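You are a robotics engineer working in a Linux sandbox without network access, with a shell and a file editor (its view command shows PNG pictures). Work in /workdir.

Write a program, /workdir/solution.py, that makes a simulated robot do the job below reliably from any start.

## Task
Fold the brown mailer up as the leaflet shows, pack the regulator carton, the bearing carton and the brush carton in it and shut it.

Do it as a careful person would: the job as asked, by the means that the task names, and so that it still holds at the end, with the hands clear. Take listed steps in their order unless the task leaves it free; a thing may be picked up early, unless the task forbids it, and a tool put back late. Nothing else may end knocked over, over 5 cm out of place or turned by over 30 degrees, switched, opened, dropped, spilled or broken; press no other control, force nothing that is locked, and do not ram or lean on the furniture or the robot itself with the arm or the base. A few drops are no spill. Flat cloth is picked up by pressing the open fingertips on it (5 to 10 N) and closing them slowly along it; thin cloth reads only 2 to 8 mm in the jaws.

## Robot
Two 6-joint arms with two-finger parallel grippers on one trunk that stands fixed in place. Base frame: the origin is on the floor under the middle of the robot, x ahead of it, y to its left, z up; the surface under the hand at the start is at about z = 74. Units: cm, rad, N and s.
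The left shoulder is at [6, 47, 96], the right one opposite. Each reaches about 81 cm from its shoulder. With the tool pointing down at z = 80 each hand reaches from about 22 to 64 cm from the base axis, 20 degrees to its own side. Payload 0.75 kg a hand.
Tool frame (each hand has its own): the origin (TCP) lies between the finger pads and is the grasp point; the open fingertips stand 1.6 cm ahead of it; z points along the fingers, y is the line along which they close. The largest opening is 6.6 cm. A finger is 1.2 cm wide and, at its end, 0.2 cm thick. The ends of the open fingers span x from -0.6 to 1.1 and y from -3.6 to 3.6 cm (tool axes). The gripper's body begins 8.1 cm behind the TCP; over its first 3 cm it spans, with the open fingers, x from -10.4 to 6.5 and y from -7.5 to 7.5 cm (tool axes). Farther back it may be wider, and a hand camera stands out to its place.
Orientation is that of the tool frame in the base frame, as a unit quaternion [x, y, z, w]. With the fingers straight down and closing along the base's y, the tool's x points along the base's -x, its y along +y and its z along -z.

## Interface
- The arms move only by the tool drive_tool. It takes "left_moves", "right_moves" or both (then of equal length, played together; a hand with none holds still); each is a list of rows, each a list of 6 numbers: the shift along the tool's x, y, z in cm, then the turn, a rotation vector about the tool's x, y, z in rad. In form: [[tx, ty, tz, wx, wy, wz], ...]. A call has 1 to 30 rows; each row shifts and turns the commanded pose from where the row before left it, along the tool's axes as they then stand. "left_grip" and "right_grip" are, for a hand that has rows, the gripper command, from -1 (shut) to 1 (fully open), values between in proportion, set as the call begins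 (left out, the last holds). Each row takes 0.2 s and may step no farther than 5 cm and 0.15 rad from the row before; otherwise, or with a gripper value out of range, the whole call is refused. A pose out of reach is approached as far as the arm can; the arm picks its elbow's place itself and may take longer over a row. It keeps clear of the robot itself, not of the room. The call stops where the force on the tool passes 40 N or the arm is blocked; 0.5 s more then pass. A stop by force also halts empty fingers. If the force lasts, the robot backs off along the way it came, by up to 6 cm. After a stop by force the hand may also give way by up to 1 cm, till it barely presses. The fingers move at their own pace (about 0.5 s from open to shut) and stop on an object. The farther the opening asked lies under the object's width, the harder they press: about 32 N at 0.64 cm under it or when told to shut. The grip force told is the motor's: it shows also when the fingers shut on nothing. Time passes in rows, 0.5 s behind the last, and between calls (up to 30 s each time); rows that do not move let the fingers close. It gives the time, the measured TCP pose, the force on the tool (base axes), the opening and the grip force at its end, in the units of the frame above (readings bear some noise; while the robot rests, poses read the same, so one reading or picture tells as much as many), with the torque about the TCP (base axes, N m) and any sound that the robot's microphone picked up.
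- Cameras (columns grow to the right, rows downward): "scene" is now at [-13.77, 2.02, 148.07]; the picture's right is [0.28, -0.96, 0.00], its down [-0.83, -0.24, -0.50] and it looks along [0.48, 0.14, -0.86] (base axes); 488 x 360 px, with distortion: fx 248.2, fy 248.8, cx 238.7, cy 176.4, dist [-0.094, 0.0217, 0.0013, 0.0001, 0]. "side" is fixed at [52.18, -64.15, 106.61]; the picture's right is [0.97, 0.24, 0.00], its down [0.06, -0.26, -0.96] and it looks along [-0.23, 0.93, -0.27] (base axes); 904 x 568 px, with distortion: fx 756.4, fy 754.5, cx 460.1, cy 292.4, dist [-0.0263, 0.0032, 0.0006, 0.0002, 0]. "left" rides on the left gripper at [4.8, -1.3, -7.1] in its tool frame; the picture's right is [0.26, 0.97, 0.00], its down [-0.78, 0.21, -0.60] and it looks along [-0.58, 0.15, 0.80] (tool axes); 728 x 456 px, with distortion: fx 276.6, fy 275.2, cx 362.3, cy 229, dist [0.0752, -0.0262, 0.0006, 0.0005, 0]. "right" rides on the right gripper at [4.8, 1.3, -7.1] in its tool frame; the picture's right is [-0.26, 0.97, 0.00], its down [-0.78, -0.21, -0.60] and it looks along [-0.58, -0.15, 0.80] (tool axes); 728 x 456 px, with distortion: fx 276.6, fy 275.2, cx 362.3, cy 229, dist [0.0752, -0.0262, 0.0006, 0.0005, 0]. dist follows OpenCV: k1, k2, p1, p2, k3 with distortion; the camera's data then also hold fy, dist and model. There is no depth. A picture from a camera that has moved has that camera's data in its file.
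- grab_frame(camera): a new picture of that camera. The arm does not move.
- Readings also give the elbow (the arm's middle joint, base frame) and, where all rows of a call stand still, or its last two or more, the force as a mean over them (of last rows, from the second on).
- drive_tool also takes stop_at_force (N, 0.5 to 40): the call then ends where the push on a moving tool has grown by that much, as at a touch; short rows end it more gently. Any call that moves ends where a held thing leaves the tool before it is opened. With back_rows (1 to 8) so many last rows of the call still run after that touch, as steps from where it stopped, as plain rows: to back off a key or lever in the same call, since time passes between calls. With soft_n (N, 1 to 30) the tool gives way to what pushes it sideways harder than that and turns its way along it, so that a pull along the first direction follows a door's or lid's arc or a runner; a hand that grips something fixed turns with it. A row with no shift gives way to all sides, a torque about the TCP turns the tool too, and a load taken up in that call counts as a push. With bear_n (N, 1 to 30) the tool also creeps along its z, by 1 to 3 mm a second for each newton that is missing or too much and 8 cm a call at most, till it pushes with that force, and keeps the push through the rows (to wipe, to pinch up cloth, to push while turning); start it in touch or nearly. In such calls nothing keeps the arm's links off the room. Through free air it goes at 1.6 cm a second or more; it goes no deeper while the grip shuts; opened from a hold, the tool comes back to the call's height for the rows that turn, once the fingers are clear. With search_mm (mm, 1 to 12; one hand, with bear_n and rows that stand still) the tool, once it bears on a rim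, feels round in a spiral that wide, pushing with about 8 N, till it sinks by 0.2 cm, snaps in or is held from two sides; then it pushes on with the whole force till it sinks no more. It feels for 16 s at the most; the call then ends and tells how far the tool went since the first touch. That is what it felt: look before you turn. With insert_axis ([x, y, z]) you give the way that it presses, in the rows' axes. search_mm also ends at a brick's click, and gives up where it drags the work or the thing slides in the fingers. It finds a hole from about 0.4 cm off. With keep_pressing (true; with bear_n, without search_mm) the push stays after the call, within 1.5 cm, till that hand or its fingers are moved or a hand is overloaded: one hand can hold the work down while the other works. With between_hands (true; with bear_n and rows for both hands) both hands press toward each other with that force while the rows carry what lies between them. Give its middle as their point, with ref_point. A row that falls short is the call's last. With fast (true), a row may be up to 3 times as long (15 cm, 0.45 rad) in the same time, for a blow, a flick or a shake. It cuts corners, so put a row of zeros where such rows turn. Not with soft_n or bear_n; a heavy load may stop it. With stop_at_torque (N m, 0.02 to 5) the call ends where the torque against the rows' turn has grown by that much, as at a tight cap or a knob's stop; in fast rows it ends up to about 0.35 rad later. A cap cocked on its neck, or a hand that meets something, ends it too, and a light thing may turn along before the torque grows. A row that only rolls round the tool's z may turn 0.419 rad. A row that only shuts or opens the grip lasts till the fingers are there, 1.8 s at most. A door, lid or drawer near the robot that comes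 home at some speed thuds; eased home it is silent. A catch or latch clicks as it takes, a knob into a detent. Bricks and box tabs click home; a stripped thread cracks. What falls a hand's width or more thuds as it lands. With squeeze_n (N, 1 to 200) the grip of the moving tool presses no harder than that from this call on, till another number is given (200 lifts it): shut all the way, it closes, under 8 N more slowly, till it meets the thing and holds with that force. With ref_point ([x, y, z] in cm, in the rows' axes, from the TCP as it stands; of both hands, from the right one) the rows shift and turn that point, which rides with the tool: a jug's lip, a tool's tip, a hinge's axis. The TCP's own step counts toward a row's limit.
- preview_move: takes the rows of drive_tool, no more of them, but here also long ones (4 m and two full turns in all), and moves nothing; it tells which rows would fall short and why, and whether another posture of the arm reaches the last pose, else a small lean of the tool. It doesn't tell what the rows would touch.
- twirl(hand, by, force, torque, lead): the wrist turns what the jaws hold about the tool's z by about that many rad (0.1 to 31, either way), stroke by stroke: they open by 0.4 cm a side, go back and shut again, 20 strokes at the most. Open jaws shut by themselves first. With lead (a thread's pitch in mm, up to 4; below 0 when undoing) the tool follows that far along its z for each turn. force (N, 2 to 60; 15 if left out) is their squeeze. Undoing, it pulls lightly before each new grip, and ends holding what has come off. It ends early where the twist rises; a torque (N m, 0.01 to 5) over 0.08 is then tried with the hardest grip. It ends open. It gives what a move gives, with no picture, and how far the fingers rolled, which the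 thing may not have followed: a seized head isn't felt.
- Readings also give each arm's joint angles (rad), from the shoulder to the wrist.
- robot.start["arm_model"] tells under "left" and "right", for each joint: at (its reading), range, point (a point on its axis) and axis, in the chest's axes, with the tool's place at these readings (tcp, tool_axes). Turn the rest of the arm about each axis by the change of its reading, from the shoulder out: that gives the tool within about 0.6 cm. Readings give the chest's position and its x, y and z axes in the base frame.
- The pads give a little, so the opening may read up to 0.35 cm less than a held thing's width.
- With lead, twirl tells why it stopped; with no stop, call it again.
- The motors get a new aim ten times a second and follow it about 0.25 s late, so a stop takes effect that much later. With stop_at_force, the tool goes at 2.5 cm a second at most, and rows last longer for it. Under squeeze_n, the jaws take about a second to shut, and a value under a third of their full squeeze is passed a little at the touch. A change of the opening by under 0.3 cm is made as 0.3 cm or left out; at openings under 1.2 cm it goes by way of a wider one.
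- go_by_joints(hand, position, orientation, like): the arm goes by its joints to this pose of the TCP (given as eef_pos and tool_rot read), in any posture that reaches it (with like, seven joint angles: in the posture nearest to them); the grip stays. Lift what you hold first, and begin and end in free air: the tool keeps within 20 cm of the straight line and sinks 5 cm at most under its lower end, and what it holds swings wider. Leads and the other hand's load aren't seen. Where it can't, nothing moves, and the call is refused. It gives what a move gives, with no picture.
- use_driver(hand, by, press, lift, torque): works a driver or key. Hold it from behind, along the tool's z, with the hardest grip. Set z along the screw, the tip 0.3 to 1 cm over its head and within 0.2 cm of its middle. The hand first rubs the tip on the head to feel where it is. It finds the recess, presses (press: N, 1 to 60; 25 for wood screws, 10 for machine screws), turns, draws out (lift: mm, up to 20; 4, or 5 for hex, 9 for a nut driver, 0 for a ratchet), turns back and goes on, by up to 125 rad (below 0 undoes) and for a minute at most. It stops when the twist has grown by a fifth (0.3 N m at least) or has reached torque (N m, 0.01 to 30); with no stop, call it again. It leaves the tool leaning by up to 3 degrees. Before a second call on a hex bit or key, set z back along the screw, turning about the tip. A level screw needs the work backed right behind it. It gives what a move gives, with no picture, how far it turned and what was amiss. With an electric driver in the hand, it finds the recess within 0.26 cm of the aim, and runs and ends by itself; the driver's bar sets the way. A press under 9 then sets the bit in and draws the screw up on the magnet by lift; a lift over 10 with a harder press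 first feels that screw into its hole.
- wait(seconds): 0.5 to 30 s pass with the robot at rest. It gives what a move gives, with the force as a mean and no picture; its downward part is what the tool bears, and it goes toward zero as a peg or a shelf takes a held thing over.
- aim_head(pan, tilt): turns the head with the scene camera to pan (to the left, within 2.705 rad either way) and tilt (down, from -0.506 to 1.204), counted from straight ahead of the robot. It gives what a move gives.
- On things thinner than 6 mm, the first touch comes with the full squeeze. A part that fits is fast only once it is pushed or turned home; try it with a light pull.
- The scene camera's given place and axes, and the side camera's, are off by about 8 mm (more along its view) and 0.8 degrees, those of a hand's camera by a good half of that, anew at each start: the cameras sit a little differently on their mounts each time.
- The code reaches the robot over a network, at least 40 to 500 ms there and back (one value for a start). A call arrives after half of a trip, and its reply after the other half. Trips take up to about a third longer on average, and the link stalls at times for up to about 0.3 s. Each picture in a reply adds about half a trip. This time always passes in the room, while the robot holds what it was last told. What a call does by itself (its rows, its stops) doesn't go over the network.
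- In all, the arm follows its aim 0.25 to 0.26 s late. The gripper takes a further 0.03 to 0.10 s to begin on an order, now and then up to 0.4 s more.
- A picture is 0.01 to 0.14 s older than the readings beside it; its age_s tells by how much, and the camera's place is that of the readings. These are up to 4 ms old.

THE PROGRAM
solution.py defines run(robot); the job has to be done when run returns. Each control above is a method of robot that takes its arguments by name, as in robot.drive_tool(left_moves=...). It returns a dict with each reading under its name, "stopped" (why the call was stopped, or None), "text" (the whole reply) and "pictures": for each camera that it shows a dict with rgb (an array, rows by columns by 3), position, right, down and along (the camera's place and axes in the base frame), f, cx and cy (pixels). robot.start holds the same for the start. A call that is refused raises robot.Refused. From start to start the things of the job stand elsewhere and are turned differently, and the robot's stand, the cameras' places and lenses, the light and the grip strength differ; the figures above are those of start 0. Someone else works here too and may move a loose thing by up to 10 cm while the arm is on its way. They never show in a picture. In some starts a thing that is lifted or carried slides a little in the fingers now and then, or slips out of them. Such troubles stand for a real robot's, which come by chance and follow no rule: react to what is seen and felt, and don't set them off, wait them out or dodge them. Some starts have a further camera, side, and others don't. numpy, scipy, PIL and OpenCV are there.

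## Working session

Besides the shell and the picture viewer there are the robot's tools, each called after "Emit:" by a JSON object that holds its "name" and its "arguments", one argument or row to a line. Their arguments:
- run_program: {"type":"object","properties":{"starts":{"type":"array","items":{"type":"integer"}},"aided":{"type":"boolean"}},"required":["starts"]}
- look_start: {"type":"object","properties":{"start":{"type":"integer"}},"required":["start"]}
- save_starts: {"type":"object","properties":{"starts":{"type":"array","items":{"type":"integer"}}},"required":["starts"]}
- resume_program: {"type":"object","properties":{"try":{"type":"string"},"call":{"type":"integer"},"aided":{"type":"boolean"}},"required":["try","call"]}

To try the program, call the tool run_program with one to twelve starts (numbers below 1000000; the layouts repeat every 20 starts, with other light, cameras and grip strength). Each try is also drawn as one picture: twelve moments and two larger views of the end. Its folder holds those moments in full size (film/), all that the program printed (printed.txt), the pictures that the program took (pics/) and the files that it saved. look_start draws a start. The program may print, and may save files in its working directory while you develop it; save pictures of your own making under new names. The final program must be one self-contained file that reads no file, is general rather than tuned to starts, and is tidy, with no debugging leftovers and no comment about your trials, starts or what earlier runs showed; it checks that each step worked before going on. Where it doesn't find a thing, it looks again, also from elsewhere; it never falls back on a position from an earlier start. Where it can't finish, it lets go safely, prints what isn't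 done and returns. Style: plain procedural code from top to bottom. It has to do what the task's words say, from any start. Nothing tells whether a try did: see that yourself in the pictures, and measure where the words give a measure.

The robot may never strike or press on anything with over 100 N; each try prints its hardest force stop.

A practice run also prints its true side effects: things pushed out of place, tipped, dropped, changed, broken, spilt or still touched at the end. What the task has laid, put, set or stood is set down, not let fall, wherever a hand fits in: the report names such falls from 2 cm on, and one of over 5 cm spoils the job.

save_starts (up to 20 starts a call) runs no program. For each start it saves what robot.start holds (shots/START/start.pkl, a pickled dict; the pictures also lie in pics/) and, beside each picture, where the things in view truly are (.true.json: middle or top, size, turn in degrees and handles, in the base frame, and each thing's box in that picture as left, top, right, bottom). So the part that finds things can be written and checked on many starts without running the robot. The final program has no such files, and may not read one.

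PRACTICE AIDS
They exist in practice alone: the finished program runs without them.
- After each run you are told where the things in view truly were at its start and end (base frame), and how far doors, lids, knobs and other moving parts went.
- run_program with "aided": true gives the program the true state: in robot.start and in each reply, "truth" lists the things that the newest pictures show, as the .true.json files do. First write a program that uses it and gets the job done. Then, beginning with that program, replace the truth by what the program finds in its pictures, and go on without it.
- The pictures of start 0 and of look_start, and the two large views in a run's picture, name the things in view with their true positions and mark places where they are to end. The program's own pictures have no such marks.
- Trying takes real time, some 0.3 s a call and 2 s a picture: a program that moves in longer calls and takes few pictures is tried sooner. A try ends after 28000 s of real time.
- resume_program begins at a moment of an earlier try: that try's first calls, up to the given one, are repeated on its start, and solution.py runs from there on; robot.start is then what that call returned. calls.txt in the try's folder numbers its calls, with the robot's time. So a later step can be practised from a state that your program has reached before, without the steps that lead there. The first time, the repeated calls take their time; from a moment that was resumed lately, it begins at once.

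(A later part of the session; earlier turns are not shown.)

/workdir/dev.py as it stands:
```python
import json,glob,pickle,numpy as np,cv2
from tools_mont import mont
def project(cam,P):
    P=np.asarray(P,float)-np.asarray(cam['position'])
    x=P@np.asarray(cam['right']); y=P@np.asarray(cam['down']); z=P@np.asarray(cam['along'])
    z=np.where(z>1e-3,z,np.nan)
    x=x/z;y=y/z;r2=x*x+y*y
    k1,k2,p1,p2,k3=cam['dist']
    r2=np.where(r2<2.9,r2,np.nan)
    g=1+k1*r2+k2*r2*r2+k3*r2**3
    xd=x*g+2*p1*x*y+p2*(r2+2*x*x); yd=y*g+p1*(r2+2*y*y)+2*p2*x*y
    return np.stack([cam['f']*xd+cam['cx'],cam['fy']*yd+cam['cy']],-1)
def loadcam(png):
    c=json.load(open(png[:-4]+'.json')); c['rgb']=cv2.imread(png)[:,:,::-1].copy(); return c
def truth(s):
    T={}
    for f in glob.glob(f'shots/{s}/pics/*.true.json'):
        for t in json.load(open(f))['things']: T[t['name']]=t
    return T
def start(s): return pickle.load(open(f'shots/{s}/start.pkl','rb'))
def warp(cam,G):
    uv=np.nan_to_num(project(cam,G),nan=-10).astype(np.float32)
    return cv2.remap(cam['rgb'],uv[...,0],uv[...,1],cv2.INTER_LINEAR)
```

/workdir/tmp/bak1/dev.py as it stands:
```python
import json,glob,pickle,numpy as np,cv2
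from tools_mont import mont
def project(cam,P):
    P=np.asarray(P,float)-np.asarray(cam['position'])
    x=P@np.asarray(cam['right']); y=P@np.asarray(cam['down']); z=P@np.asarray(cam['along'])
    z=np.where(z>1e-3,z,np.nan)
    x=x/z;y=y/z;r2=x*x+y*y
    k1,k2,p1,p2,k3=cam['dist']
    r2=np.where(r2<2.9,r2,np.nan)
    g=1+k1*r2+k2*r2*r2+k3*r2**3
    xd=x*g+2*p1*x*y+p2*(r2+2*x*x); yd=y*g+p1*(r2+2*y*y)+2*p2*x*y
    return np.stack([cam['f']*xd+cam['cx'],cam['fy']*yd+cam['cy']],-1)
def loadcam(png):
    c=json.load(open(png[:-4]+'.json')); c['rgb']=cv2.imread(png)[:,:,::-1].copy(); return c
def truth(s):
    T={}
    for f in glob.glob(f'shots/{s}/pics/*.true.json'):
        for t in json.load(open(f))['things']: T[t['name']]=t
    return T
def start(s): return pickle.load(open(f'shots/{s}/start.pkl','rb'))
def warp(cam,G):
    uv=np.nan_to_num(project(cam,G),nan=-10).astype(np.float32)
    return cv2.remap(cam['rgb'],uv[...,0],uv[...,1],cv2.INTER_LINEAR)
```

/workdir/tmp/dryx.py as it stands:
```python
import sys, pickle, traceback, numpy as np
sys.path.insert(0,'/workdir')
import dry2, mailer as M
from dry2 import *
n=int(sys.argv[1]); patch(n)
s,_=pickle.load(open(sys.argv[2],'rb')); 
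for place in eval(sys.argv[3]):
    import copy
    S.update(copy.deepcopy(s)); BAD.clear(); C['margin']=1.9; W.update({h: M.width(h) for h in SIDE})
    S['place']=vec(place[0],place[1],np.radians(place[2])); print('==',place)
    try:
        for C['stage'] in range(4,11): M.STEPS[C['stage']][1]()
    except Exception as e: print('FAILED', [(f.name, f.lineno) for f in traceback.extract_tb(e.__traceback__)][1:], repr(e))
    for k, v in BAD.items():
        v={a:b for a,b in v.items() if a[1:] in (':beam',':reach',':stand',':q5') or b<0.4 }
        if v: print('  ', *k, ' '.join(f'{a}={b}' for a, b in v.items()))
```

```bash
cd /workdir && cat dry2.py && cat devrun.py && nproc && (for n in 0 2 8 9; do (timeout 550 python dry2.py $n > tmp/dry_$n.txt 2>&1 &) ; done; sleep 100; tail -n 30 tmp/dry_0.txt | cut -c1-200)
```

```text
"""Geometric dry run of mailer.py: python dry2.py START"""
import sys, pickle, traceback, numpy as np
import mailer as M
from mailer import S, SIDE, vec, rz, Rotation
from dev import start, truth
from scipy.spatial import cKDTree
def hexa(a, b, n=0.7):
    out = []
    for t in np.linspace(0, 1, max(2, int(abs(a[4]-b[4])/n)+2)):
        x0, x1, y0, y1, z = np.array(a)*(1-t)+np.array(b)*t
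        X, Y = np.meshgrid(np.linspace(x0, x1, max(2, int(abs(x1-x0)/n)+2)), np.linspace(y0, y1, max(2, int(abs(y1-y0)/n)+2))); k = np.ones(X.shape, bool)
        if 0 < t < 1: k[1:-1, 1:-1] = False
        out.append(np.c_[X[k], Y[k], np.full(k.sum(), z)])
    return np.vstack(out)
FING = np.vstack([hexa((-.6, .6, 0, .2, 1.6), (-2.6, 3.0, 0.1, 2.5, -3.7), .5), hexa((-2.6, 3.0, .1, 2.5, -3.7), (-2.6, 3.0, .1, 2.5, -8), .8)])
BODY = np.vstack([hexa((-3.5, 3.5, -7.5, 7.5, -8), (-3.5, 3.5, -7.5, 7.5, -10.5)), hexa((3.5, 6.5, -2.8, 2.8, -8), (3.5, 6.5, -2.8, 2.8, -10)), hexa((-12, -4, -2.7, 2.7, -9.3), (-12, -4, -2.7, 2.7, -14)), hexa((-3, 3, -3, 3, -10.5), (-3, 3, -3, 3, -22), 1.2)])
def cloud(p, R, w):
    F = np.vstack([FING+[0, w/2, 0], (FING+[0, w/2, 0])*[1, -1, 1]]); return F@R.T+p, BODY@R.T+p
def pdist(P, name):
    R, t = M.placed(name, S['place'], S['angles']); Q = (P-t)@R; A = np.array(M.PANELS[name][3], float); B = np.roll(A, -1, 0); D = B-A
    d = Q[:, None, :2]-A; k = np.clip((d*D).sum(-1)/((D*D).sum(-1)+1e-9), 0, 1); e = np.linalg.norm(d-k[..., None]*D, axis=-1).min(1)
    cr = ((A[:, 1] > Q[:, None, 1]) != (B[:, 1] > Q[:, None, 1])) & (d[..., 0] < D[:, 0]*d[..., 1]/np.where(D[:, 1] == 0, 1e-9, D[:, 1])); e[cr.sum(1) % 2 == 1] = 0
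    return np.hypot(e, Q[:, 2]-0.15).min()-0.15
BAD, W, C = {}, {h: 6.6 for h in SIDE}, dict(t=0, calls=0, pics=0, stage=0, margin=0.45)
def callers(): return [f.name for f in traceback.extract_stack() if f.filename.endswith('mailer.py')][::-1]
def move(h, path, jaws=None, step=3.0, free=False, **o):
    plan = M.plan_rows(h, M.fill_in(h, path, step)); st = callers(); C['t'] += 0.2 * len(plan) + 0.7; C['calls'] += 1; worst = {}
    def low(k, v): worst[h[0] + k] = min(worst.get(h[0] + k, 99), v)
    for a, b in zip(plan, plan[1:]):
        if np.linalg.norm(a[2][0] - b[2][0]) > 5 or np.linalg.norm(M.rotation_between(a[2][1], b[2][1])) > 0.15: print('!!! ROW TOO LONG', st[:2])
    if jaws is not None: W[h] = jaws or {'rock': 6.1, 'roll_side': 0.85, 'pinch': 0.2}.get(st[0], W[h] if st[0] == 'put' else M.CARTONS[C['kind']][1] - 0.1 if st[0] == 'pick' else 0)
    other = cKDTree(np.vstack(cloud(*M.tcp_at(M.OTHER[h], S['aim'][M.OTHER[h]]), W[M.OTHER[h]])))
    for q, *_ in plan[1::2] + plan[-1:]:
        F, B = cloud(*M.tcp_at(h, q), W[h]); A = np.vstack([F, B]); e, w = M.links(h, q)[:2]
        low(':reach', 60.6 - np.linalg.norm(w - M.shoulder(h))); low(':q5', abs(q[4]) * 5); low(':table', B[:, 2].min() - 76); low(':hands', other.query(A, distance_upper_bound=5)[0].min())
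        low(':beam', np.hypot(np.maximum(A[:, 0] - 17.7, 0), np.maximum(A[:, 2] - 83.3, 0)).min())
        ring = np.array([(3.2*np.cos(t), 3.2*np.sin(t), -1) for t in np.arange(0, 6.2, 0.8)] + [(0, 0, -3.4)]); Q = np.vstack([A[::5], (np.linspace(w, e, 9)[:, None] + ring).reshape(-1, 3)]); H = M.value_at(Q, S['heights'])
        if (H > 3).any(): low(':stand', ((Q[:, 2] - 74 - H)[H > 3]).min() / 2.4 - 1)
        for name in M.PANELS:
            if M.rim_points(name, S['place'], S['angles'])[:, 2].max() > 74.5 and (st[0] in ('goto', 'travel') or st[0] in ('put', 'pack', 'pick', 'rock')):
                low('b:' + name, pdist(B, name))
                if st[0] in ('goto', 'travel'): low('f:' + name, pdist(F, name))
    for k, v in worst.items():
        if v < C['margin']: d = BAD.setdefault((C['stage'], '<'.join(st[:2])), {}); d[k] = min(d.get(k, 9), round(float(v), 1))
    S['aim'][h], S['lead'][h], S['command'][h], S['push'][h] = plan[-1]; q = S['aim'][h] - S['offset'][h]; p, R = M.tcp_at(h, q)
    if st[0] == 'roll_side' and o.get('squeeze_n') == 8: S['clicks'] = 2
    S['reading'] = {**S['reading'], h + '_eef_pos': p, h + '_tool_rot': Rotation.from_matrix(R).as_quat(), h + '_joint angles': np.insert(q, 2, 0), h + '_grip_width': W[h], h + '_moment': M.tcp_at(h, q)[1][:, 0] * 0 + C.get('moment', 0)}
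    return True
class Robot:
    Refused = KeyError
    def grab_frame(s, camera): C['pics'] += 1; return {'pictures': {camera: s.start['pictures']['scene']}}
def patch(n):
    T = truth(n); robot = Robot(); robot.start = start(n); M.begin(robot); pick = M.pick; place = lambda t: vec(*t['centre'][:2], np.radians(t['yaw']))
    straddle = M.straddle; M.straddle = lambda h, panel, spare: (C.update(moment=-rz(S['place'][2]) @ np.cross(M.EDGES[panel][1], M.UP)), straddle(h, panel, spare))[1]
    M.move = move; M.locate = lambda *a: True; M.reconsider = lambda *a: False; M.seen_in_tray = lambda *a: 9
    M.find_mailer = lambda pic, span: (1, place(T['brown mailer']) if span == 180 else S['place'])
    M.find_carton = lambda pic, kind, near: (1, near if near is not None else S['cartons'].get(kind, place(T[kind + ' carton'])))
    M.pick = lambda kind, job: (C.update(kind=kind), pick(kind, job))[1]
    M.chart_things = lambda pic, inland: (lambda H: H * ((inland > 2) | (H > 3)))(np.load(f'tmp/relief_{n}.npy'))
if __name__ == '__main__':
    n = int(sys.argv[1]); patch(n % 20); first = 0
    if len(sys.argv) > 2:
        s, _ = pickle.load(open(sys.argv[2], 'rb')); S.update(s); first = int(sys.argv[2][-6:-4]); C['margin'] = 1.2; W.update({h: M.width(h) for h in SIDE})
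    try:
        for C['stage'] in range(first, int(sys.argv[3]) if len(sys.argv) > 3 else len(M.STEPS)): M.STEPS[C['stage']][1]()
    except Exception as e: print('FAILED', [(f.name, f.lineno) for f in traceback.extract_tb(e.__traceback__)][1:], repr(e))
    for k, v in BAD.items(): print('  ', *k, ' '.join(f'{a}={b}' for a, b in v.items()))
    print('time', round(C['t']), 'calls', C['calls'], 'pics', C['pics'])
"""Logging wrapper round mailer.py for practice runs."""
import sys, pickle, glob, re, traceback, cv2, numpy as np
sys.path.insert(0, '/workdir')
import mailer as M
from mailer import S
D = dict(calls=0, T={}, views=0, prev={}, last=None, file=None, time=0)
def note(*a):
    print(re.sub(r' +', ' ', ' '.join(str(np.round(x, 2) if isinstance(x, (np.ndarray, float)) else x) for x in a)).replace('[ ', '[').replace(' ]', ']'), file=D['file'], flush=True)
class Spy:
    def __init__(s, robot): s.robot, s.Refused, s.start = robot, robot.Refused, robot.start; s.see(robot.start)
    def see(s, r):
        if 'truth' in r: D['T'].update({t['name'].replace('brown mailer', '').strip(): t for t in r['truth']})
        D['time'] = r.get('time', D['time']); return r
    def __getattr__(s, name):
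        def call(**a):
            try: r = getattr(s.robot, name)(**a)
            except s.Refused as e: note('REFUSED', where(), str(e)[:200]); raise
            D['calls'] += 1; return s.see(r)
        return call
def where(skip=('move', 'drive', 'goto', 'descend', 'press', 'lift_off', 'pinch', 'track', 'sight', 'locate', 'reconsider', 'shoot', '<lambda>', '<genexpr>', 'spy')):
    fs = [f for f in traceback.extract_stack() if f.filename.endswith('mailer.py')]; top = [f for f in fs if f.name not in skip] or fs
    return f'{top[-1].name}:{top[-1].lineno}' if top else ''
def changes(all_=False):
    T = D['T']; out = ''
    if '' not in T: return ''
    m = T['']; p = [*m['centre'], m['yaw'], m['tilt']]
    if all_ or D['last'] is None or (np.abs(np.subtract(p, D['last'])) > (0.25, 0.25, 0.25, 0.9, 1.5)).any(): D['last'] = p; out = f'@{p[0]},{p[1]},{p[2]} {p[3]:.0f}/{p[4]:.0f} '
    for n, t in T.items():
        k = ''.join(w[0] for w in n.split())
        if 'now' in t and (abs(t['now'] - D['prev'].get(k, 0)) > 1.9 or all_ and abs(t['now']) > 1.5): D['prev'][k] = t['now']; out += f"{k}={t['now']:.0f} "
        if n.endswith(' carton') and np.abs(np.subtract(t['centre'], D['prev'].get(n, t['centre']))).max() > 0.4: out += f"{n[:3]}{t['centre']}{t['yaw']:.0f}/{t.get('tilt', 0):.0f} "; D['prev'][n] = t['centre']
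        if n.endswith(' carton'): D['prev'].setdefault(n, t['centre'])
    return out
def wrap(name):
    def deco(f):
        g = getattr(M, name); setattr(M, name, lambda *a, **k: f(g, *a, **k))
    return deco
def save(pic, tag, draw):
    D['views'] += 1; im = pic['rgb'][:, :, ::-1].copy(); draw(im, M.lens(pic)[0]); cv2.putText(im, f"{D['views']} {tag} call {D['calls']}", (5, 20), 0, 0.6, (255, 255, 255), 2); cv2.imwrite(f"view_{D['views']:03d}.jpg", im)
    return D['views']
def dump(pic, *extra):
    pickle.dump(({k: v for k, v in pic.items() if k not in ('edge', 'bench', 'card', 'label', *M.CARTONS)}, {k: S[k] for k in ('place', 'angles', 'estimate', 'covariance', 'offset', 'aim')}, D['T'], *extra), open(f"view_{D['views'] + 1:03d}.pkl", 'wb'))
def mailer_lines(im, project):
    for k in M.PANELS: cv2.polylines(im, [(project(M.rim_points(k, S['place'], S['angles'])) * 4).round().astype(np.int32)], True, (255, 255, 0), 1, cv2.LINE_AA, 2)
def instrument():
    @wrap('move')
    def _(f, h, path, *a, **k):
        n = D['calls']; goal = path[-1][0]; ok = f(h, path, *a, **k); r = S['reading']; B = M.rz(S['place'][2])
        extra = [l[:130] for l in r['text'].split('\n') if not re.match(r'stops so far|left_|right_|chest|head|time|(left|right) joints', l)]
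        note(D['calls'], where(), h[0], M.local_tip(h).round(1), 'e', ((M.tip(h)[0] - goal) @ B).round(1), 'F', (r[h + '_contact_force'] @ B).round(0).astype(int), 'w', M.width(h), *(('M', (r[h + '_moment'] @ B)[:2]) if 'straddle' in where() else ()), changes(), *extra, *([] if ok else ['STOP']))
        for c in D.get('watch', ()): cv2.imwrite(f"w_{D['calls']:03d}_{c}.jpg", M.shoot(c)['rgb'][..., ::-1])
        return ok
    @wrap('locate')
    def _(f, pic, loose, *a):
        dump(pic, loose, *a); ok = f(pic, loose, *a); T = D['T'].get(''); p = S['place'] * (1, 1, 57.3)
        note('  view', save(pic, pic['camera'], mailer_lines), where(), pic['camera'], '' if ok else 'REJECTED', f"wrong={100 * M.misfit(pic, M.lens(pic)[0], S['place'], S['angles']):.1f}", p, *[f"{k}={S['angles'][k]:.1f}" for k in loose], *(('err', p - M.vec(*T['centre'][:2], T['yaw'])) if T else ()), changes())
        return ok
    @wrap('reconsider')
    def _(f, pic, doubts):
        if not doubts: return False
        project, old = M.lens(pic)[0], dict(S['angles'])
        def agree(a):
            i = M.silhouette(project, S['place'], a, pic['card'].shape) > 0; return pic['card'][i].sum() - pic['bench'][i].sum()
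        base = agree(old); changed = f(pic, doubts)
        note('  doubts', *([save(pic, 'doubt', mailer_lines)] if 'wing' in str(doubts) else []), where(), [round(float(100 * (agree({**old, **d}) / base - 1)), 1) for d in doubts], *(('CHANGED', {k: v for k, v in S['angles'].items() if v != old[k]}) if changed else ()))
        return changed
    @wrap('find_mailer')
    def _(f, pic, span):
        got = f(pic, span); note('  find_mailer', where(), float(got[0]), got[1] is not None and got[1] * (1, 1, 57.3)); return got
    @wrap('find_carton')
    def _(f, pic, kind, near):
        dump(pic, kind, near); score, spot = f(pic, kind, near); T = D['T'].get(kind + ' carton')
        draw = lambda im, project: spot is None or cv2.polylines(im, [(cv2.convexHull(project(M.cuboid(kind, spot)).astype(np.float32)) * 4).astype(np.int32)], True, (0, 0, 255), 1, cv2.LINE_AA, 2)
        note('  view', save(pic, kind, draw), where(), pic['camera'], kind, float(score), spot is not None and spot * (1, 1, 57.3), 'true', T and (T['centre'], T['yaw'])); return score, spot
    @wrap('seen_in_tray')
    def _(f, h, kind):
        shoot = M.shoot; M.shoot = lambda c: (lambda p: (dump(p), save(p, 'tray', mailer_lines), p)[2])(shoot(c))
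        try: area = f(h, kind)
        finally: M.shoot = shoot
        note('  view', D['views'], 'in tray', kind, float(area), changes()); return area
    @wrap('pick')
    def _(f, kind, job):
        note('  pick', kind, *[f'{k}={job[k]}' for k in ('hand', 'lean', 'mount', 'tilt')], job.get('goal')); ok = f(kind, job)
        if not ok: note('PICK FAILED')
        return ok
    @wrap('put')
    def _(f, *a):
        ok = f(*a)
        if not ok: note('CARTON LOST')
        return ok
def mark(n):
    note('MARK', n, M.STEPS[n - 1][0], '| call', D['calls'], 't', D['time'], changes(True))
    pickle.dump(({k: v for k, v in S.items() if k != 'robot'}, {k: v for k, v in D.items() if k != 'file'}), open(f'mk_{n:02d}.pkl', 'wb'))
def resume(robot):
    key = lambda r: np.r_[r['left_eef_pos'], r['right_eef_pos']]; best = (0.6, None)
    for f in sorted(glob.glob('/workdir/runs/*/mk_*.pkl'), reverse=True):
        s, d = pickle.load(open(f, 'rb')); off = abs(key(s['reading']) - key(robot.start)).max()
        if abs(d['time'] - robot.start['time']) < 2 and off < best[0] - 0.005: best = off, f, s, d
    S.update(best[2]); D.update(best[3]); note('resumed', best[1]); return int(best[1][-6:-4])
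def run(robot, until=99, then=None):
    D['file'] = open('log.txt', 'w'); instrument(); robot = Spy(robot); M.begin(robot)
    first = resume(robot) if robot.start['time'] > 1 else 0
    try:
        for n in range(first, min(until, len(M.STEPS))): M.STEPS[n][1](); mark(n + 1)
        if then: then()
    except Exception as e:
        note('FAILED', [(f.name, f.lineno) for f in traceback.extract_tb(e.__traceback__)][1:], repr(e)[:200]); M.let_go()
2
   2 straddle<rock l:stand=0.2
   2 press<straddle l:stand=0.2
   2 rock<take_flat_tuck l:stand=0.3
   2 descend<scoop l:stand=0.0
   3 place_blank l:hands=0.4
   5 overfold_back<fold_back l:stand=-0.6
   7 goto<push_ear l:stand=-0.1
   7 push_ear<fold_ears l:stand=-0.3 l:table=0.4
   8 push_ear<fold_ears r:table=0.4
   12 travel<approach rf:right_wing=0.2
   12 put<pack rb:tuck=-0.1
   12 pack<<lambda> rb:tuck=-0.1
   13 put<pack lb:tuck=0.0
   13 pack<<lambda> lb:tuck=0.0
   14 pick<pack lb:lid=0.3 lb:tuck=0.3
   14 put<pack lb:tuck=0.0
   14 pack<<lambda> lb:tuck=0.0
   17 dip_lid<shut_lid r:table=-0.1
time 1134 calls 460 pics 64
```

```bash
cd /workdir && for n in 0 2 8 9; do echo "== $n"; cut -c1-160 tmp/dry_$n.txt; done
```

```text
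== 0
   2 straddle<rock l:stand=0.2
   2 press<straddle l:stand=0.2
   2 rock<take_flat_tuck l:stand=0.3
   2 descend<scoop l:stand=0.0
   3 place_blank l:hands=0.4
   5 overfold_back<fold_back l:stand=-0.6
   7 goto<push_ear l:stand=-0.1
   7 push_ear<fold_ears l:stand=-0.3 l:table=0.4
   8 push_ear<fold_ears r:table=0.4
   12 travel<approach rf:right_wing=0.2
   12 put<pack rb:tuck=-0.1
   12 pack<<lambda> rb:tuck=-0.1
   13 put<pack lb:tuck=0.0
   13 pack<<lambda> lb:tuck=0.0
   14 pick<pack lb:lid=0.3 lb:tuck=0.3
   14 put<pack lb:tuck=0.0
   14 pack<<lambda> lb:tuck=0.0
   17 dip_lid<shut_lid r:table=-0.1
time 1134 calls 460 pics 64
== 2
   1 descend<lower_onto l:table=0.2
   1 pick<shift_carton l:table=0.2
   1 descend<put l:table=0.0
   1 put<shift_carton l:table=0.0
   2 descend<scoop l:stand=-0.4
   2 scoop<take_flat_tuck l:stand=-0.2
   3 place_blank l:hands=0.4
   4 bend_overhang<pry r:table=-2.9
   4 pinch<bend_overhang r:table=-1.9
   7 push_ear<fold_ears l:table=0.4
   8 push_ear<fold_ears r:table=0.4
   12 put<pack rb:tuck=0.0
   12 pack<<lambda> rb:tuck=0.0
   13 put<pack lb:tuck=-0.1
   13 pack<<lambda> lb:tuck=-0.1
   14 descend<lower_onto r:table=0.2
   14 pick<pack r:table=0.2
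   14 put<pack rb:tuck=-0.1
   14 pack<<lambda> rb:tuck=-0.1
   17 dip_lid<shut_lid r:table=-0.1
time 1149 calls 448 pics 61
== 8
   1 descend<put l:stand=0.2
   1 put<shift_carton l:stand=0.2
   2 descend<scoop l:stand=-0.4
   2 scoop<take_flat_tuck l:stand=-0.0
   3 place_blank l:hands=0.4
   5 overfold_back<fold_back l:stand=-1.5
   7 goto<push_ear l:stand=-1.4
   7 push_ear<fold_ears l:stand=-1.2 l:table=0.4
   8 push_ear<fold_ears r:table=0.4
   12 put<pack rb:tuck=0.0
   12 pack<<lambda> rb:tuck=0.0
   13 descend<lower_onto l:stand=0.2
   13 pick<pack l:stand=0.2
   13 put<pack lb:tuck=0.0
   13 pack<<lambda> lb:tuck=0.0
   14 put<pack lb:tuck=0.0
   14 pack<<lambda> lb:tuck=0.0
   17 dip_lid<shut_lid r:table=-0.1
time 1142 calls 458 pics 64
== 9
   2 drag<fetch_blank r:table=0.3
   3 place_blank l:hands=0.4
   4 bend_overhang<pry l:table=-2.9
   4 pinch<bend_overhang l:table=-1.9
   7 push_ear<fold_ears l:table=0.4
   8 push_ear<fold_ears r:table=0.4
   12 put<pack rb:tuck=0.0
   12 pack<<lambda> rb:tuck=0.0
   13 put<pack rb:tuck=0.0
   13 pack<<lambda> rb:tuck=0.0
   14 put<pack rb:tuck=0.1
   14 pack<<lambda> rb:tuck=0.1
   17 dip_lid<shut_lid r:table=-0.1
time 1050 calls 418 pics 59
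```

```bash
cd /workdir && ls runs | tail -8 && timeout 500 python tmp/dryx.py 8 runs/070_start8/mk_04.pkl "[(37.3,7,-90),(39.5,7.6,-90),(40.5,8.2,-90),(40.8,8.6,-88),(40.8,7,-92)]" | cut -c1-250
```

```text
069_start8
069_start9
070_start0
070_start21
070_start3
070_start5
070_start6
070_start8
== (37.3, 7, -90)
   5 overfold_back<fold_back l:stand=0.6
   6 raise_front<fold_front l:beam=1.1
   6 press<raise_front l:beam=1.1
   6 overfold_front<fold_front l:beam=1.5
   7 goto<push_ear l:stand=0.9
   7 push_ear<fold_ears l:stand=0.9
   8 push_ear<fold_ears r:q5=1.9
== (39.5, 7.6, -90)
   5 overfold_back<fold_back l:stand=-1.2
   6 overfold_front<fold_front l:beam=1.5
   7 goto<push_ear l:stand=-1.0
   7 push_ear<fold_ears l:stand=-0.9
   8 push_ear<fold_ears r:q5=1.8
== (40.5, 8.2, -90)
   5 overfold_back<fold_back l:stand=-2.2
   6 overfold_front<fold_front l:beam=1.6
   7 goto<push_ear l:stand=-2.0
   7 push_ear<fold_ears l:stand=-2.0
   8 push_ear<fold_ears r:q5=1.8
== (40.8, 8.6, -88)
   4 rock<pry r:reach=1.6
   5 overfold_back<fold_back l:stand=-2.5
   6 overfold_front<fold_front l:beam=1.7
   7 goto<push_ear l:stand=-2.0
   7 push_ear<fold_ears l:stand=-2.2
   8 push_ear<fold_ears r:q5=1.9
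   9 right_back<fold_side r:reach=1.2
== (40.8, 7, -92)
   5 overfold_back<fold_back l:stand=-2.1
   6 overfold_front<fold_front l:beam=1.6
   7 goto<push_ear l:stand=-2.0
   7 push_ear<fold_ears l:stand=-1.8
   8 push_ear<fold_ears r:q5=1.7
```

Emit:
{"name": "run_program", "arguments": {
  "starts": [7,10,13,14,17,18],
  "aided": true
}}

```text
start 7: the program ran to its end; ended at 1085 s after 498 calls; force stops 0; side effects: none; picture: runs/071_start7/film.png
truly, at the start (base frame, cm): brown mailer middle [36.2, 25.0, 74.1], turned -10.0 degrees; regulator carton middle [49.5, -8.2, 75.0], turned -120.0 degrees; brown mailer inside top [36.2, 25.4, 74.3], turned -10.0 degrees; bearing carton middle [51.2, 5.7, 74.8], turned 133.0 degrees; brush carton middle [61.4, 5.6, 74.8], turned -12.0 degrees; brown mailer back wall middle [37.7, 34.0, 74.1], turned to -0.0 degrees (shut 90.0, open 0.0); brown mailer right back ear middle [48.5, 32.0, 74.1], turned to 0.0 degrees (shut 90.0, open 0.0); brown mailer right outer wall middle [48.3, 23.0, 74.1], turned to -0.0 degrees (shut 90.0, open 0.0); brown mailer front wall middle [34.6, 16.1, 74.1], turned to 0.0 degrees (shut 90.0, open 0.0); brown mailer right wall top middle [52.0, 22.3, 74.1], turned to 0.0 degrees (shut 90.0, open 0.0); brown mailer right front ear middle [45.5, 14.3, 74.1], turned to -0.0 degrees (shut 90.0, open 0.0); brown mailer lid middle [39.2, 42.8, 74.1], turned to -0.0 degrees (shut 90.0, open 0.0); brown mailer left back ear middle [26.8, 35.7, 74.1], turned to 0.0 degrees (shut 90.0, open 0.0); brown mailer left outer wall middle [24.0, 27.1, 74.1], turned to -0.0 degrees (shut 90.0, open 0.0); brown mailer right lid wing middle [49.3, 41.1, 74.1], turned to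 0.0 degrees (shut 90.0, open 0.0); brown mailer right inner wall middle [55.7, 21.7, 74.1], turned to 0.0 degrees (shut 90.0, open 0.0)
truly, at the end (base frame, cm): brown mailer middle [36.3, 2.1, 74.1], turned -90.0 degrees; brown mailer inside top [36.7, 2.1, 74.3], turned -90.0 degrees; bearing carton middle [34.9, 5.9, 77.1], turned -91.0 degrees; brush carton middle [36.2, -1.0, 75.1], turned 178.0 degrees; brown mailer right wall top middle [36.3, -6.4, 81.1], turned to 80.0 degrees (shut 90.0, open 0.0); brown mailer left wall top middle [36.2, 10.6, 81.1], turned to 79.8 degrees (shut 90.0, open 0.0); brown mailer right outer wall middle [36.3, -6.7, 77.6], turned to 89.7 degrees (shut 90.0, open 0.0); brown mailer right front ear middle [33.1, -6.4, 77.5], turned to 89.5 degrees (shut 90.0, open 0.0); brown mailer left outer wall middle [36.2, 11.0, 77.6], turned to 89.7 degrees (shut 90.0, open 0.0); brown mailer right lid wing middle [36.5, -5.6, 78.3], turned to 89.2 degrees (shut 90.0, open 0.0); brown mailer right inner wall middle [36.3, -6.0, 77.8], turned to 99.3 degrees (shut 90.0, open 0.0); brown mailer left front ear middle [33.1, 10.6, 77.5], turned to 89.5 degrees (shut 90.0, open 0.0); brown mailer left inner wall middle [36.2, 10.3, 77.8], turned to 99.5 degrees (shut 90.0, open 0.0); brown mailer left lid wing middle [36.4, 9.8, 78.3], turned to 89.7 degrees (shut 90.0, open 0.0); brown mailer right back ear middle [39.4, -6.4, 77.4], turned to 89.5 degrees (shut 90.0, open 0.0); brown mailer left back ear middle [39.3, 10.6, 77.4], turned to 89.5 degrees (shut 90.0, open 0.0)
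truly, parts that move: brown mailer back wall turns from 90 (shut) to 0 (open) degrees: -0 at the start, -0 to 157.4 on the way, 89.9 at the end; brown mailer right back ear turns from 90 (shut) to 0 (open) degrees: 0 at the start, -56 to 160.8 on the way, 89.5 at the end; brown mailer right outer wall turns from 90 (shut) to 0 (open) degrees: -0 at the start, -1.3 to 90.4 on the way, 89.7 at the end; brown mailer front wall turns from 90 (shut) to 0 (open) degrees: 0 at the start, 0 to 148.5 on the way, 89.3 at the end; brown mailer right wall top turns from 90 (shut) to 0 (open) degrees: 0 at the start, -3.2 to 93.4 on the way, 80 at the end; brown mailer right front ear turns from 90 (shut) to 0 (open) degrees: -0 at the start, -25 to 157.8 on the way, 89.5 at the end; brown mailer lid turns from 90 (shut) to 0 (open) degrees: -0 at the start, -1.3 to 91.5 on the way, 91.5 at the end; brown mailer left back ear turns from 90 (shut) to 0 (open) degrees: 0 at the start, -56 to 171.6 on the way, 89.5 at the end

start 10: the program ran to its end; ended at 984 s after 494 calls; force stops 1, the hardest at 40 N; side effects: none; picture: runs/071_start10/film.png
truly, at the start (base frame, cm): brown mailer middle [35.5, 1.3, 74.1], turned -93.0 degrees; regulator carton middle [36.8, -30.8, 75.0], turned 1.0 degrees; brown mailer inside top [35.9, 1.3, 74.3], turned -93.0 degrees; bearing carton middle [62.8, -21.8, 74.8], turned 87.0 degrees; brush carton middle [48.1, -28.0, 74.8], turned 67.0 degrees; brown mailer front wall middle [26.4, 1.7, 74.1], turned to -0.0 degrees (shut 90.0, open 0.0); brown mailer back wall middle [44.6, 0.9, 74.1], turned to -0.0 degrees (shut 90.0, open 0.0); brown mailer right outer wall middle [34.9, -10.9, 74.1], turned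 to -0.0 degrees (shut 90.0, open 0.0); brown mailer left outer wall middle [36.0, 13.6, 74.1], turned to -0.0 degrees (shut 90.0, open 0.0); large heat sink middle [39.2, -43.3, 75.4], turned -84.0 degrees; brown mailer right front ear middle [26.0, -9.3, 74.1], turned to -0.0 degrees (shut 90.0, open 0.0); brown mailer right back ear middle [43.9, -10.1, 74.1], turned to 0.0 degrees (shut 90.0, open 0.0); brown mailer left front ear middle [27.0, 12.7, 74.1], turned to -0.0 degrees (shut 90.0, open 0.0); lead frame middle [49.9, -44.6, 74.4], turned -98.0 degrees; brown mailer left back ear middle [44.9, 11.9, 74.1], turned to 0.0 degrees (shut 90.0, open 0.0); brown mailer right wall top middle [34.8, -14.7, 74.1], turned to 0.0 degrees (shut 90.0, open 0.0)
truly, at the end (base frame, cm): brown mailer middle [34.3, 2.2, 74.1], turned -88.0 degrees; regulator carton middle [34.7, 4.4, 75.3], turned 6.0 degrees; brown mailer inside top [34.7, 2.2, 74.3], turned -88.0 degrees; bearing carton middle [33.1, 4.8, 77.1], turned -88.0 degrees; brush carton middle [33.5, -2.0, 75.1], turned -178.0 degrees; brown mailer left wall top middle [34.0, 10.8, 81.1], turned to 80.3 degrees (shut 90.0, open 0.0); brown mailer right wall top middle [34.5, -6.3, 81.0], turned to 92.6 degrees (shut 90.0, open 0.0); brown mailer left outer wall middle [34.0, 11.1, 77.6], turned to 89.7 degrees (shut 90.0, open 0.0); brown mailer right outer wall middle [34.6, -6.6, 77.6], turned to 89.6 degrees (shut 90.0, open 0.0); brown mailer right front ear middle [31.4, -6.4, 77.5], turned to 89.5 degrees (shut 90.0, open 0.0); brown mailer left front ear middle [30.9, 10.7, 77.5], turned to 89.5 degrees (shut 90.0, open 0.0); brown mailer left lid wing middle [34.2, 10.0, 78.3], turned to 89.2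 degrees (shut 90.0, open 0.0); brown mailer left inner wall middle [34.1, 10.4, 77.8], turned to 99.0 degrees (shut 90.0, open 0.0); brown mailer right lid wing middle [34.7, -5.5, 78.3], turned to 89.2 degrees (shut 90.0, open 0.0); brown mailer right inner wall middle [34.5, -5.9, 77.6], turned to 86.8 degrees (shut 90.0, open 0.0); brown mailer left back ear middle [37.1, 10.8, 77.4], turned to 89.5 degrees (shut 90.0, open 0.0)
truly, parts that move: brown mailer front wall turns from 90 (shut) to 0 (open) degrees: -0 at the start, -0.1 to 147.6 on the way, 89.4 at the end; brown mailer back wall turns from 90 (shut) to 0 (open) degrees: -0 at the start, -0.2 to 156.7 on the way, 90.9 at the end; brown mailer right outer wall turns from 90 (shut) to 0 (open) degrees: -0 at the start, -0.6 to 90.5 on the way, 89.6 at the end; brown mailer left outer wall turns from 90 (shut) to 0 (open) degrees: -0 at the start, -0.8 to 90.5 on the way, 89.7 at the end; brown mailer right front ear turns from 90 (shut) to 0 (open) degrees: -0 at the start, -22.5 to 153.1 on the way, 89.5 at the end; brown mailer right back ear turns from 90 (shut) to 0 (open) degrees: 0 at the start, -54 to 156.1 on the way, 89.5 at the end; brown mailer left front ear turns from 90 (shut) to 0 (open) degrees: -0 at the start, -22.5 to 165.8 on the way, 89.5 at the end; brown mailer left back ear turns from 90 (shut) to 0 (open) degrees: 0 at the start, -54 to 171.3 on the way, 89.5 at the end

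start 13: the program ran to its end; ended at 1008 s after 489 calls; force stops 0; side effects: none; picture: runs/071_start13/film.png
truly, at the start (base frame, cm): brown mailer middle [34.0, 4.8, 74.1], turned -72.0 degrees; regulator carton middle [30.6, -29.8, 75.0], turned 89.0 degrees; brown mailer inside top [34.4, 4.9, 74.3], turned -72.0 degrees; bearing carton middle [46.7, -29.9, 74.8], turned -8.0 degrees; brush carton middle [51.0, -14.5, 74.8], turned -154.0 degrees; lead frame middle [39.9, -44.6, 74.4], turned -98.0 degrees; large heat sink middle [29.2, -43.3, 75.4], turned -84.0 degrees; small heat sink middle [48.6, -44.8, 74.7], turned -80.0 degrees; brown mailer front wall middle [25.4, 2.0, 74.1], turned to 0.0 degrees (shut 90.0, open 0.0); brown mailer left front ear middle [22.1, 12.5, 74.1], turned to -0.0 degrees (shut 90.0, open 0.0); brown mailer left outer wall middle [30.3, 16.5, 74.1], turned to -0.0 degrees (shut 90.0, open 0.0); brown mailer right inner wall middle [40.1, -14.0, 74.1], turned to 0.0 degrees (shut 90.0, open 0.0); brown mailer right front ear middle [28.9, -8.4, 74.1], turned to -0.0 degrees (shut 90.0, open 0.0); brown mailer back wall middle [42.7, 7.6, 74.1], turned to -0.0 degrees (shut 90.0, open 0.0); brown mailer right outer wall middle [37.8, -6.9, 74.1], turned to -0.0 degrees (shut 90.0, open 0.0); brown mailer left wall top middle [29.1, 20.1, 74.1], turned to 0.0 degrees (shut 90.0, open 0.0)
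truly, at the end (base frame, cm): brown mailer middle [33.2, 2.3, 74.1], turned -89.0 degrees; regulator carton middle [33.5, 4.7, 75.3], turned 3.0 degrees; brown mailer inside top [33.6, 2.4, 74.3], turned -89.0 degrees; bearing carton middle [31.7, 5.0, 77.1], turned 1.0 degrees; brush carton middle [32.5, -1.9, 75.1], turned 1.0 degrees; brown mailer right wall top middle [33.3, -6.2, 81.1], turned to 80.0 degrees (shut 90.0, open 0.0); brown mailer left wall top middle [33.0, 10.9, 81.1], turned to 80.1 degrees (shut 90.0, open 0.0); brown mailer right outer wall middle [33.3, -6.5, 77.6], turned to 89.7 degrees (shut 90.0, open 0.0); brown mailer right front ear middle [30.2, -6.2, 77.5], turned to 89.5 degrees (shut 90.0, open 0.0); brown mailer left outer wall middle [33.0, 11.2, 77.6], turned to 89.7 degrees (shut 90.0, open 0.0); brown mailer left front ear middle [29.9, 10.8, 77.5], turned to 89.5 degrees (shut 90.0, open 0.0); brown mailer right inner wall middle [33.3, -5.8, 77.8], turned to 99.3 degrees (shut 90.0, open 0.0); brown mailer right lid wing middle [33.5, -5.3, 78.3], turned to 91.1 degrees (shut 90.0, open 0.0); brown mailer left inner wall middle [33.0, 10.5, 77.8], turned to 99.3 degrees (shut 90.0, open 0.0); brown mailer left lid wing middle [33.2, 10.1, 78.3], turned to 89.2 degrees (shut 90.0, open 0.0); brown mailer right back ear middle [36.4, -6.1, 77.4], turned to 89.5 degrees (shut 90.0, open 0.0)
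truly, parts that move: brown mailer front wall turns from 90 (shut) to 0 (open) degrees: 0 at the start, 0 to 147.1 on the way, 89.4 at the end; brown mailer left front ear turns from 90 (shut) to 0 (open) degrees: -0 at the start, -21.2 to 166.7 on the way, 89.5 at the end; brown mailer left outer wall turns from 90 (shut) to 0 (open) degrees: -0 at the start, -0.8 to 90.4 on the way, 89.7 at the end; brown mailer right inner wall turns from 90 (shut) to 0 (open) degrees: 0 at the start, 0 to 110.9 on the way, 99.3 at the end; brown mailer right front ear turns from 90 (shut) to 0 (open) degrees: -0 at the start, -21.2 to 156.2 on the way, 89.5 at the end; brown mailer back wall turns from 90 (shut) to 0 (open) degrees: -0 at the start, -0.1 to 161.5 on the way, 90.9 at the end; brown mailer right outer wall turns from 90 (shut) to 0 (open) degrees: -0 at the start, -1.3 to 90.3 on the way, 89.7 at the end; brown mailer left wall top turns from 90 (shut) to 0 (open) degrees: 0 at the start, -3.1 to 92.7 on the way, 80.1 at the end

start 14: the program ran to its end; ended at 1075 s after 491 calls; force stops 0; side effects: none; picture: runs/071_start14/film.png
truly, at the start (base frame, cm): brown mailer middle [29.9, 6.6, 74.1], turned -29.0 degrees; regulator carton middle [43.9, -19.8, 75.0], turned 152.0 degrees; brown mailer inside top [30.1, 7.0, 74.3], turned -29.0 degrees; bearing carton middle [59.4, 9.5, 74.8], turned 98.0 degrees; brush carton middle [61.0, -8.4, 74.8], turned -44.0 degrees; brown mailer right front ear middle [35.1, -6.6, 74.1], turned to -0.0 degrees (shut 90.0, open 0.0); brown mailer right inner wall middle [47.2, -3.1, 74.1], turned to 0.0 degrees (shut 90.0, open 0.0); brown mailer right wall top middle [43.9, -1.3, 74.1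], turned to 0.0 degrees (shut 90.0, open 0.0); brown mailer left outer wall middle [19.2, 12.7, 74.1], turned to -0.0 degrees (shut 90.0, open 0.0); brown mailer left back ear middle [24.7, 19.8, 74.1], turned to 0.0 degrees (shut 90.0, open 0.0); brown mailer right outer wall middle [40.6, 0.6, 74.1], turned to -0.0 degrees (shut 90.0, open 0.0); brown mailer back wall middle [34.4, 14.6, 74.1], turned to -0.0 degrees (shut 90.0, open 0.0); brown mailer front wall middle [25.5, -1.3, 74.1], turned to 0.0 degrees (shut 90.0, open 0.0); brown mailer left wall top middle [15.9, 14.5, 74.1], turned to 0.0 degrees (shut 90.0, open 0.0); large heat sink middle [58.3, -24.1, 75.4], turned -39.0 degrees; brown mailer left front ear middle [15.9, 4.2, 74.1], turned to -0.0 degrees (shut 90.0, open 0.0)
truly, at the end (base frame, cm): brown mailer middle [33.4, 1.5, 74.1], turned -88.0 degrees; regulator carton middle [33.5, 4.2, 75.3], turned 4.0 degrees; brown mailer inside top [33.8, 1.5, 74.3], turned -88.0 degrees; bearing carton middle [33.3, 5.4, 77.1], turned 5.0 degrees; brush carton middle [32.3, -2.9, 75.1], turned 4.0 degrees; brown mailer right wall top middle [33.7, -7.1, 81.1], turned to 80.0 degrees (shut 90.0, open 0.0); brown mailer left wall top middle [33.1, 10.0, 81.1], turned to 79.7 degrees (shut 90.0, open 0.0); brown mailer right outer wall middle [33.8, -7.4, 77.6], turned to 89.7 degrees (shut 90.0, open 0.0); brown mailer right front ear middle [30.6, -7.2, 77.5], turned to 89.5 degrees (shut 90.0, open 0.0); brown mailer right inner wall middle [33.7, -6.7, 77.8], turned to 99.4 degrees (shut 90.0, open 0.0); brown mailer right lid wing middle [33.9, -6.3, 78.3], turned to 89.6 degrees (shut 90.0, open 0.0); brown mailer left outer wall middle [33.1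, 10.3, 77.6], turned to 89.7 degrees (shut 90.0, open 0.0); brown mailer left front ear middle [29.9, 9.8, 77.5], turned to 89.5 degrees (shut 90.0, open 0.0); brown mailer right back ear middle [36.8, -6.9, 77.4], turned to 89.5 degrees (shut 90.0, open 0.0); brown mailer left lid wing middle [33.3, 9.2, 78.3], turned to 89.2 degrees (shut 90.0, open 0.0); brown mailer left inner wall middle [33.1, 9.6, 77.8], turned to 99.6 degrees (shut 90.0, open 0.0)
truly, parts that move: brown mailer right front ear turns from 90 (shut) to 0 (open) degrees: -0 at the start, -20.1 to 154.3 on the way, 89.5 at the end; brown mailer right inner wall turns from 90 (shut) to 0 (open) degrees: 0 at the start, 0 to 111.8 on the way, 99.4 at the end; brown mailer right wall top turns from 90 (shut) to 0 (open) degrees: 0 at the start, -3.2 to 92.4 on the way, 80 at the end; brown mailer left outer wall turns from 90 (shut) to 0 (open) degrees: -0 at the start, -0.7 to 90.3 on the way, 89.7 at the end; brown mailer left back ear turns from 90 (shut) to 0 (open) degrees: 0 at the start, -65.5 to 171.5 on the way, 89.5 at the end; brown mailer right outer wall turns from 90 (shut) to 0 (open) degrees: -0 at the start, -1.1 to 90.4 on the way, 89.7 at the end; brown mailer back wall turns from 90 (shut) to 0 (open) degrees: -0 at the start, -0.1 to 160.2 on the way, 90 at the end; brown mailer front wall turns from 90 (shut) to 0 (open) degrees: 0 at the start, 0 to 146.8 on the way, 89.3 at the end

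start 17: the program ran to its end; ended at 1125 s after 548 calls; force stops 2, the hardest at 44 N; side effects: none; picture: runs/071_start17/film.png
truly, at the start (base frame, cm): brown mailer middle [27.7, 19.4, 74.1], turned -67.0 degrees; regulator carton middle [49.1, -7.1, 75.0], turned 27.0 degrees; brown mailer inside top [28.1, 19.5, 74.3], turned -67.0 degrees; bearing carton middle [65.1, 17.7, 74.8], turned -55.0 degrees; brush carton middle [50.8, 7.5, 74.8], turned -35.0 degrees; brown mailer back wall middle [36.2, 22.9, 74.1], turned to -0.0 degrees (shut 90.0, open 0.0); brown mailer right inner wall middle [35.4, 1.1, 74.1], turned to 0.0 degrees (shut 90.0, open 0.0); brown mailer right wall top middle [34.0, 4.5, 74.1], turned to 0.0 degrees (shut 90.0, open 0.0); brown mailer left back ear middle [31.8, 33.0, 74.1], turned to 0.0 degrees (shut 90.0, open 0.0); brown mailer right front ear middle [23.7, 5.7, 74.1], turned to -0.0 degrees (shut 90.0, open 0.0); brown mailer right outer wall middle [32.5, 8.0, 74.1], turned to -0.0 degrees (shut 90.0, open 0.0); brown mailer left outer wall middle [23.0, 30.7, 74.1], turned to -0.0 degrees (shut 90.0, open 0.0); brown mailer lid middle [44.4, 26.3, 74.1], turned to -0.0 degrees (shut 90.0, open 0.0); brown mailer left lid wing middle [40.4, 35.8, 74.1], turned to 0.0 degrees (shut 90.0, open 0.0); brown mailer left wall top middle [21.5, 34.2, 74.1], turned to 0.0 degrees (shut 90.0, open 0.0); brown mailer right back ear middle [40.3, 12.7, 74.1], turned to 0.0 degrees (shut 90.0, open 0.0)
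truly, at the end (base frame, cm): brown mailer middle [37.7, 8.0, 74.1], turned -89.0 degrees; regulator carton middle [37.6, 10.1, 75.3], turned 1.0 degrees; brown mailer inside top [38.1, 8.0, 74.3], turned -89.0 degrees; bearing carton middle [37.5, 8.6, 77.1], turned -180.0 degrees; brush carton middle [37.9, 4.3, 75.1], turned -177.0 degrees; brown mailer right wall top middle [37.8, -0.5, 81.1], turned to 78.4 degrees (shut 90.0, open 0.0); brown mailer right lid wing middle [37.4, 0.3, 80.9], turned to 90.2 degrees (shut 90.0, open 0.0); brown mailer right front ear middle [34.7, -0.6, 77.5], turned to 89.5 degrees (shut 90.0, open 0.0); brown mailer right outer wall middle [37.8, -0.8, 77.6], turned to 89.7 degrees (shut 90.0, open 0.0); brown mailer right inner wall middle [37.8, -0.1, 77.8], turned to 100.8 degrees (shut 90.0, open 0.0); brown mailer tuck flap middle [32.8, 7.9, 82.4], turned to 104.4 degrees (shut 90.0, open 0.0); brown mailer front wall middle [32.0, 7.9, 77.6], turned to 89.4 degrees (shut 90.0, open 0.0); brown mailer right back ear middle [41.0, -0.5, 77.5], turned to 89.5 degrees (shut 90.0, open 0.0); brown mailer lid middle [38.3, 8.0, 83.3], turned to 66.3 degrees (shut 90.0, open 0.0); brown mailer left wall top middle [37.6, 16.5, 81.0], turned to 93.9 degrees (shut 90.0, open 0.0); brown mailer left lid wing middle [37.2, 15.8, 80.9], turned to 88.7 degrees (shut 90.0, open 0.0)
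truly, parts that move: brown mailer back wall turns from 90 (shut) to 0 (open) degrees: -0 at the start, -0.2 to 161.1 on the way, 89.5 at the end; brown mailer right inner wall turns from 90 (shut) to 0 (open) degrees: 0 at the start, 0 to 111.3 on the way, 100.8 at the end; brown mailer right wall top turns from 90 (shut) to 0 (open) degrees: 0 at the start, -3.2 to 88.8 on the way, 78.4 at the end; brown mailer left back ear turns from 90 (shut) to 0 (open) degrees: 0 at the start, -68 to 170 on the way, 89.5 at the end; brown mailer right front ear turns from 90 (shut) to 0 (open) degrees: -0 at the start, -26.6 to 160.3 on the way, 89.5 at the end; brown mailer right outer wall turns from 90 (shut) to 0 (open) degrees: -0 at the start, -2.5 to 90.3 on the way, 89.7 at the end; brown mailer left outer wall turns from 90 (shut) to 0 (open) degrees: -0 at the start, -0.6 to 90.4 on the way, 89.6 at the end; brown mailer lid turns from 90 (shut) to 0 (open) degrees: -0 at the start, -1.2 to 78.6 on the way, 66.3 at the end

start 18: the program ran to its end; ended at 1161 s after 599 calls; force stops 0; side effects: none; picture: runs/071_start18/film.png
truly, at the start (base frame, cm): brown mailer middle [27.2, 19.8, 74.1], turned -73.0 degrees; regulator carton middle [44.6, -12.5, 75.0], turned 12.0 degrees; brown mailer inside top [27.6, 19.9, 74.3], turned -73.0 degrees; bearing carton middle [50.0, 5.7, 74.8], turned -58.0 degrees; brush carton middle [57.9, 14.6, 74.8], turned 150.0 degrees; mailer leaflet middle [64.1, 42.5, 87.3], turned -45.0 degrees; brown mailer left lid wing middle [41.5, 34.8, 74.1], turned to 0.0 degrees (shut 90.0, open 0.0); brown mailer right inner wall middle [32.9, 0.8, 74.1], turned to 0.0 degrees (shut 90.0, open 0.0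); brown mailer right wall top middle [31.8, 4.4, 74.1], turned to 0.0 degrees (shut 90.0, open 0.0); brown mailer right outer wall middle [30.7, 8.0, 74.1], turned to -0.0 degrees (shut 90.0, open 0.0); brown mailer right front ear middle [21.8, 6.7, 74.1], turned to -0.0 degrees (shut 90.0, open 0.0); brown mailer left back ear middle [32.6, 32.9, 74.1], turned to 0.0 degrees (shut 90.0, open 0.0); brown mailer lid middle [44.5, 25.0, 74.1], turned to -0.0 degrees (shut 90.0, open 0.0); brown mailer tuck flap middle [52.7, 27.4, 74.1], turned to -0.0 degrees (shut 90.0, open 0.0); brown mailer right back ear middle [38.9, 11.8, 74.1], turned to 0.0 degrees (shut 90.0, open 0.0); brown mailer back wall middle [35.9, 22.4, 74.1], turned to -0.0 degrees (shut 90.0, open 0.0)
truly, at the end (base frame, cm): brown mailer middle [37.3, 1.7, 74.1], turned -93.0 degrees; regulator carton middle [37.7, 4.4, 75.3], turned -2.0 degrees; brown mailer inside top [37.7, 1.7, 74.3], turned -93.0 degrees; bearing carton middle [37.6, 5.6, 77.1], turned -177.0 degrees; brush carton middle [35.7, -1.5, 75.1], turned 178.0 degrees; brown mailer left wall top middle [37.7, 10.2, 81.1], turned to 83.4 degrees (shut 90.0, open 0.0); brown mailer right wall top middle [36.9, -6.8, 81.0], turned to 91.8 degrees (shut 90.0, open 0.0); brown mailer right front ear middle [33.7, -6.6, 77.5], turned to 89.5 degrees (shut 90.0, open 0.0); brown mailer right outer wall middle [36.9, -7.1, 77.6], turned to 89.6 degrees (shut 90.0, open 0.0); brown mailer left outer wall middle [37.7, 10.6, 77.6], turned to 89.6 degrees (shut 90.0, open 0.0); brown mailer left front ear middle [34.5, 10.4, 77.5], turned to 89.5 degrees (shut 90.0, open 0.0); brown mailer right lid wing middle [37.1, -6.0, 78.3],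 turned to 89.2 degrees (shut 90.0, open 0.0); brown mailer left lid wing middle [37.8, 9.4, 78.3], turned to 89.2 degrees (shut 90.0, open 0.0); brown mailer right inner wall middle [36.9, -6.4, 77.6], turned to 87.6 degrees (shut 90.0, open 0.0); brown mailer left inner wall middle [37.7, 9.9, 77.7], turned to 96.0 degrees (shut 90.0, open 0.0); brown mailer left back ear middle [40.7, 10.1, 77.4], turned to 89.5 degrees (shut 90.0, open 0.0)
truly, parts that move: brown mailer left lid wing turns from 90 (shut) to 0 (open) degrees: 0 at the start, -14.8 to 171.9 on the way, 89.2 at the end; brown mailer right inner wall turns from 90 (shut) to 0 (open) degrees: 0 at the start, 0 to 112.1 on the way, 87.6 at the end; brown mailer right wall top turns from 90 (shut) to 0 (open) degrees: 0 at the start, -3.2 to 94.2 on the way, 91.8 at the end; brown mailer right outer wall turns from 90 (shut) to 0 (open) degrees: -0 at the start, -2.6 to 90.4 on the way, 89.6 at the end; brown mailer right front ear turns from 90 (shut) to 0 (open) degrees: -0 at the start, -17.9 to 154.3 on the way, 89.5 at the end; brown mailer left back ear turns from 90 (shut) to 0 (open) degrees: 0 at the start, -54.4 to 167.6 on the way, 89.5 at the end; brown mailer lid turns from 90 (shut) to 0 (open) degrees: -0 at the start, -0.9 to 91.5 on the way, 91.5 at the end; brown mailer tuck flap turns from 90 (shut) to 0 (open) degrees: -0 at the start, -13.8 to 115 on the way, 88.1 at the end
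```

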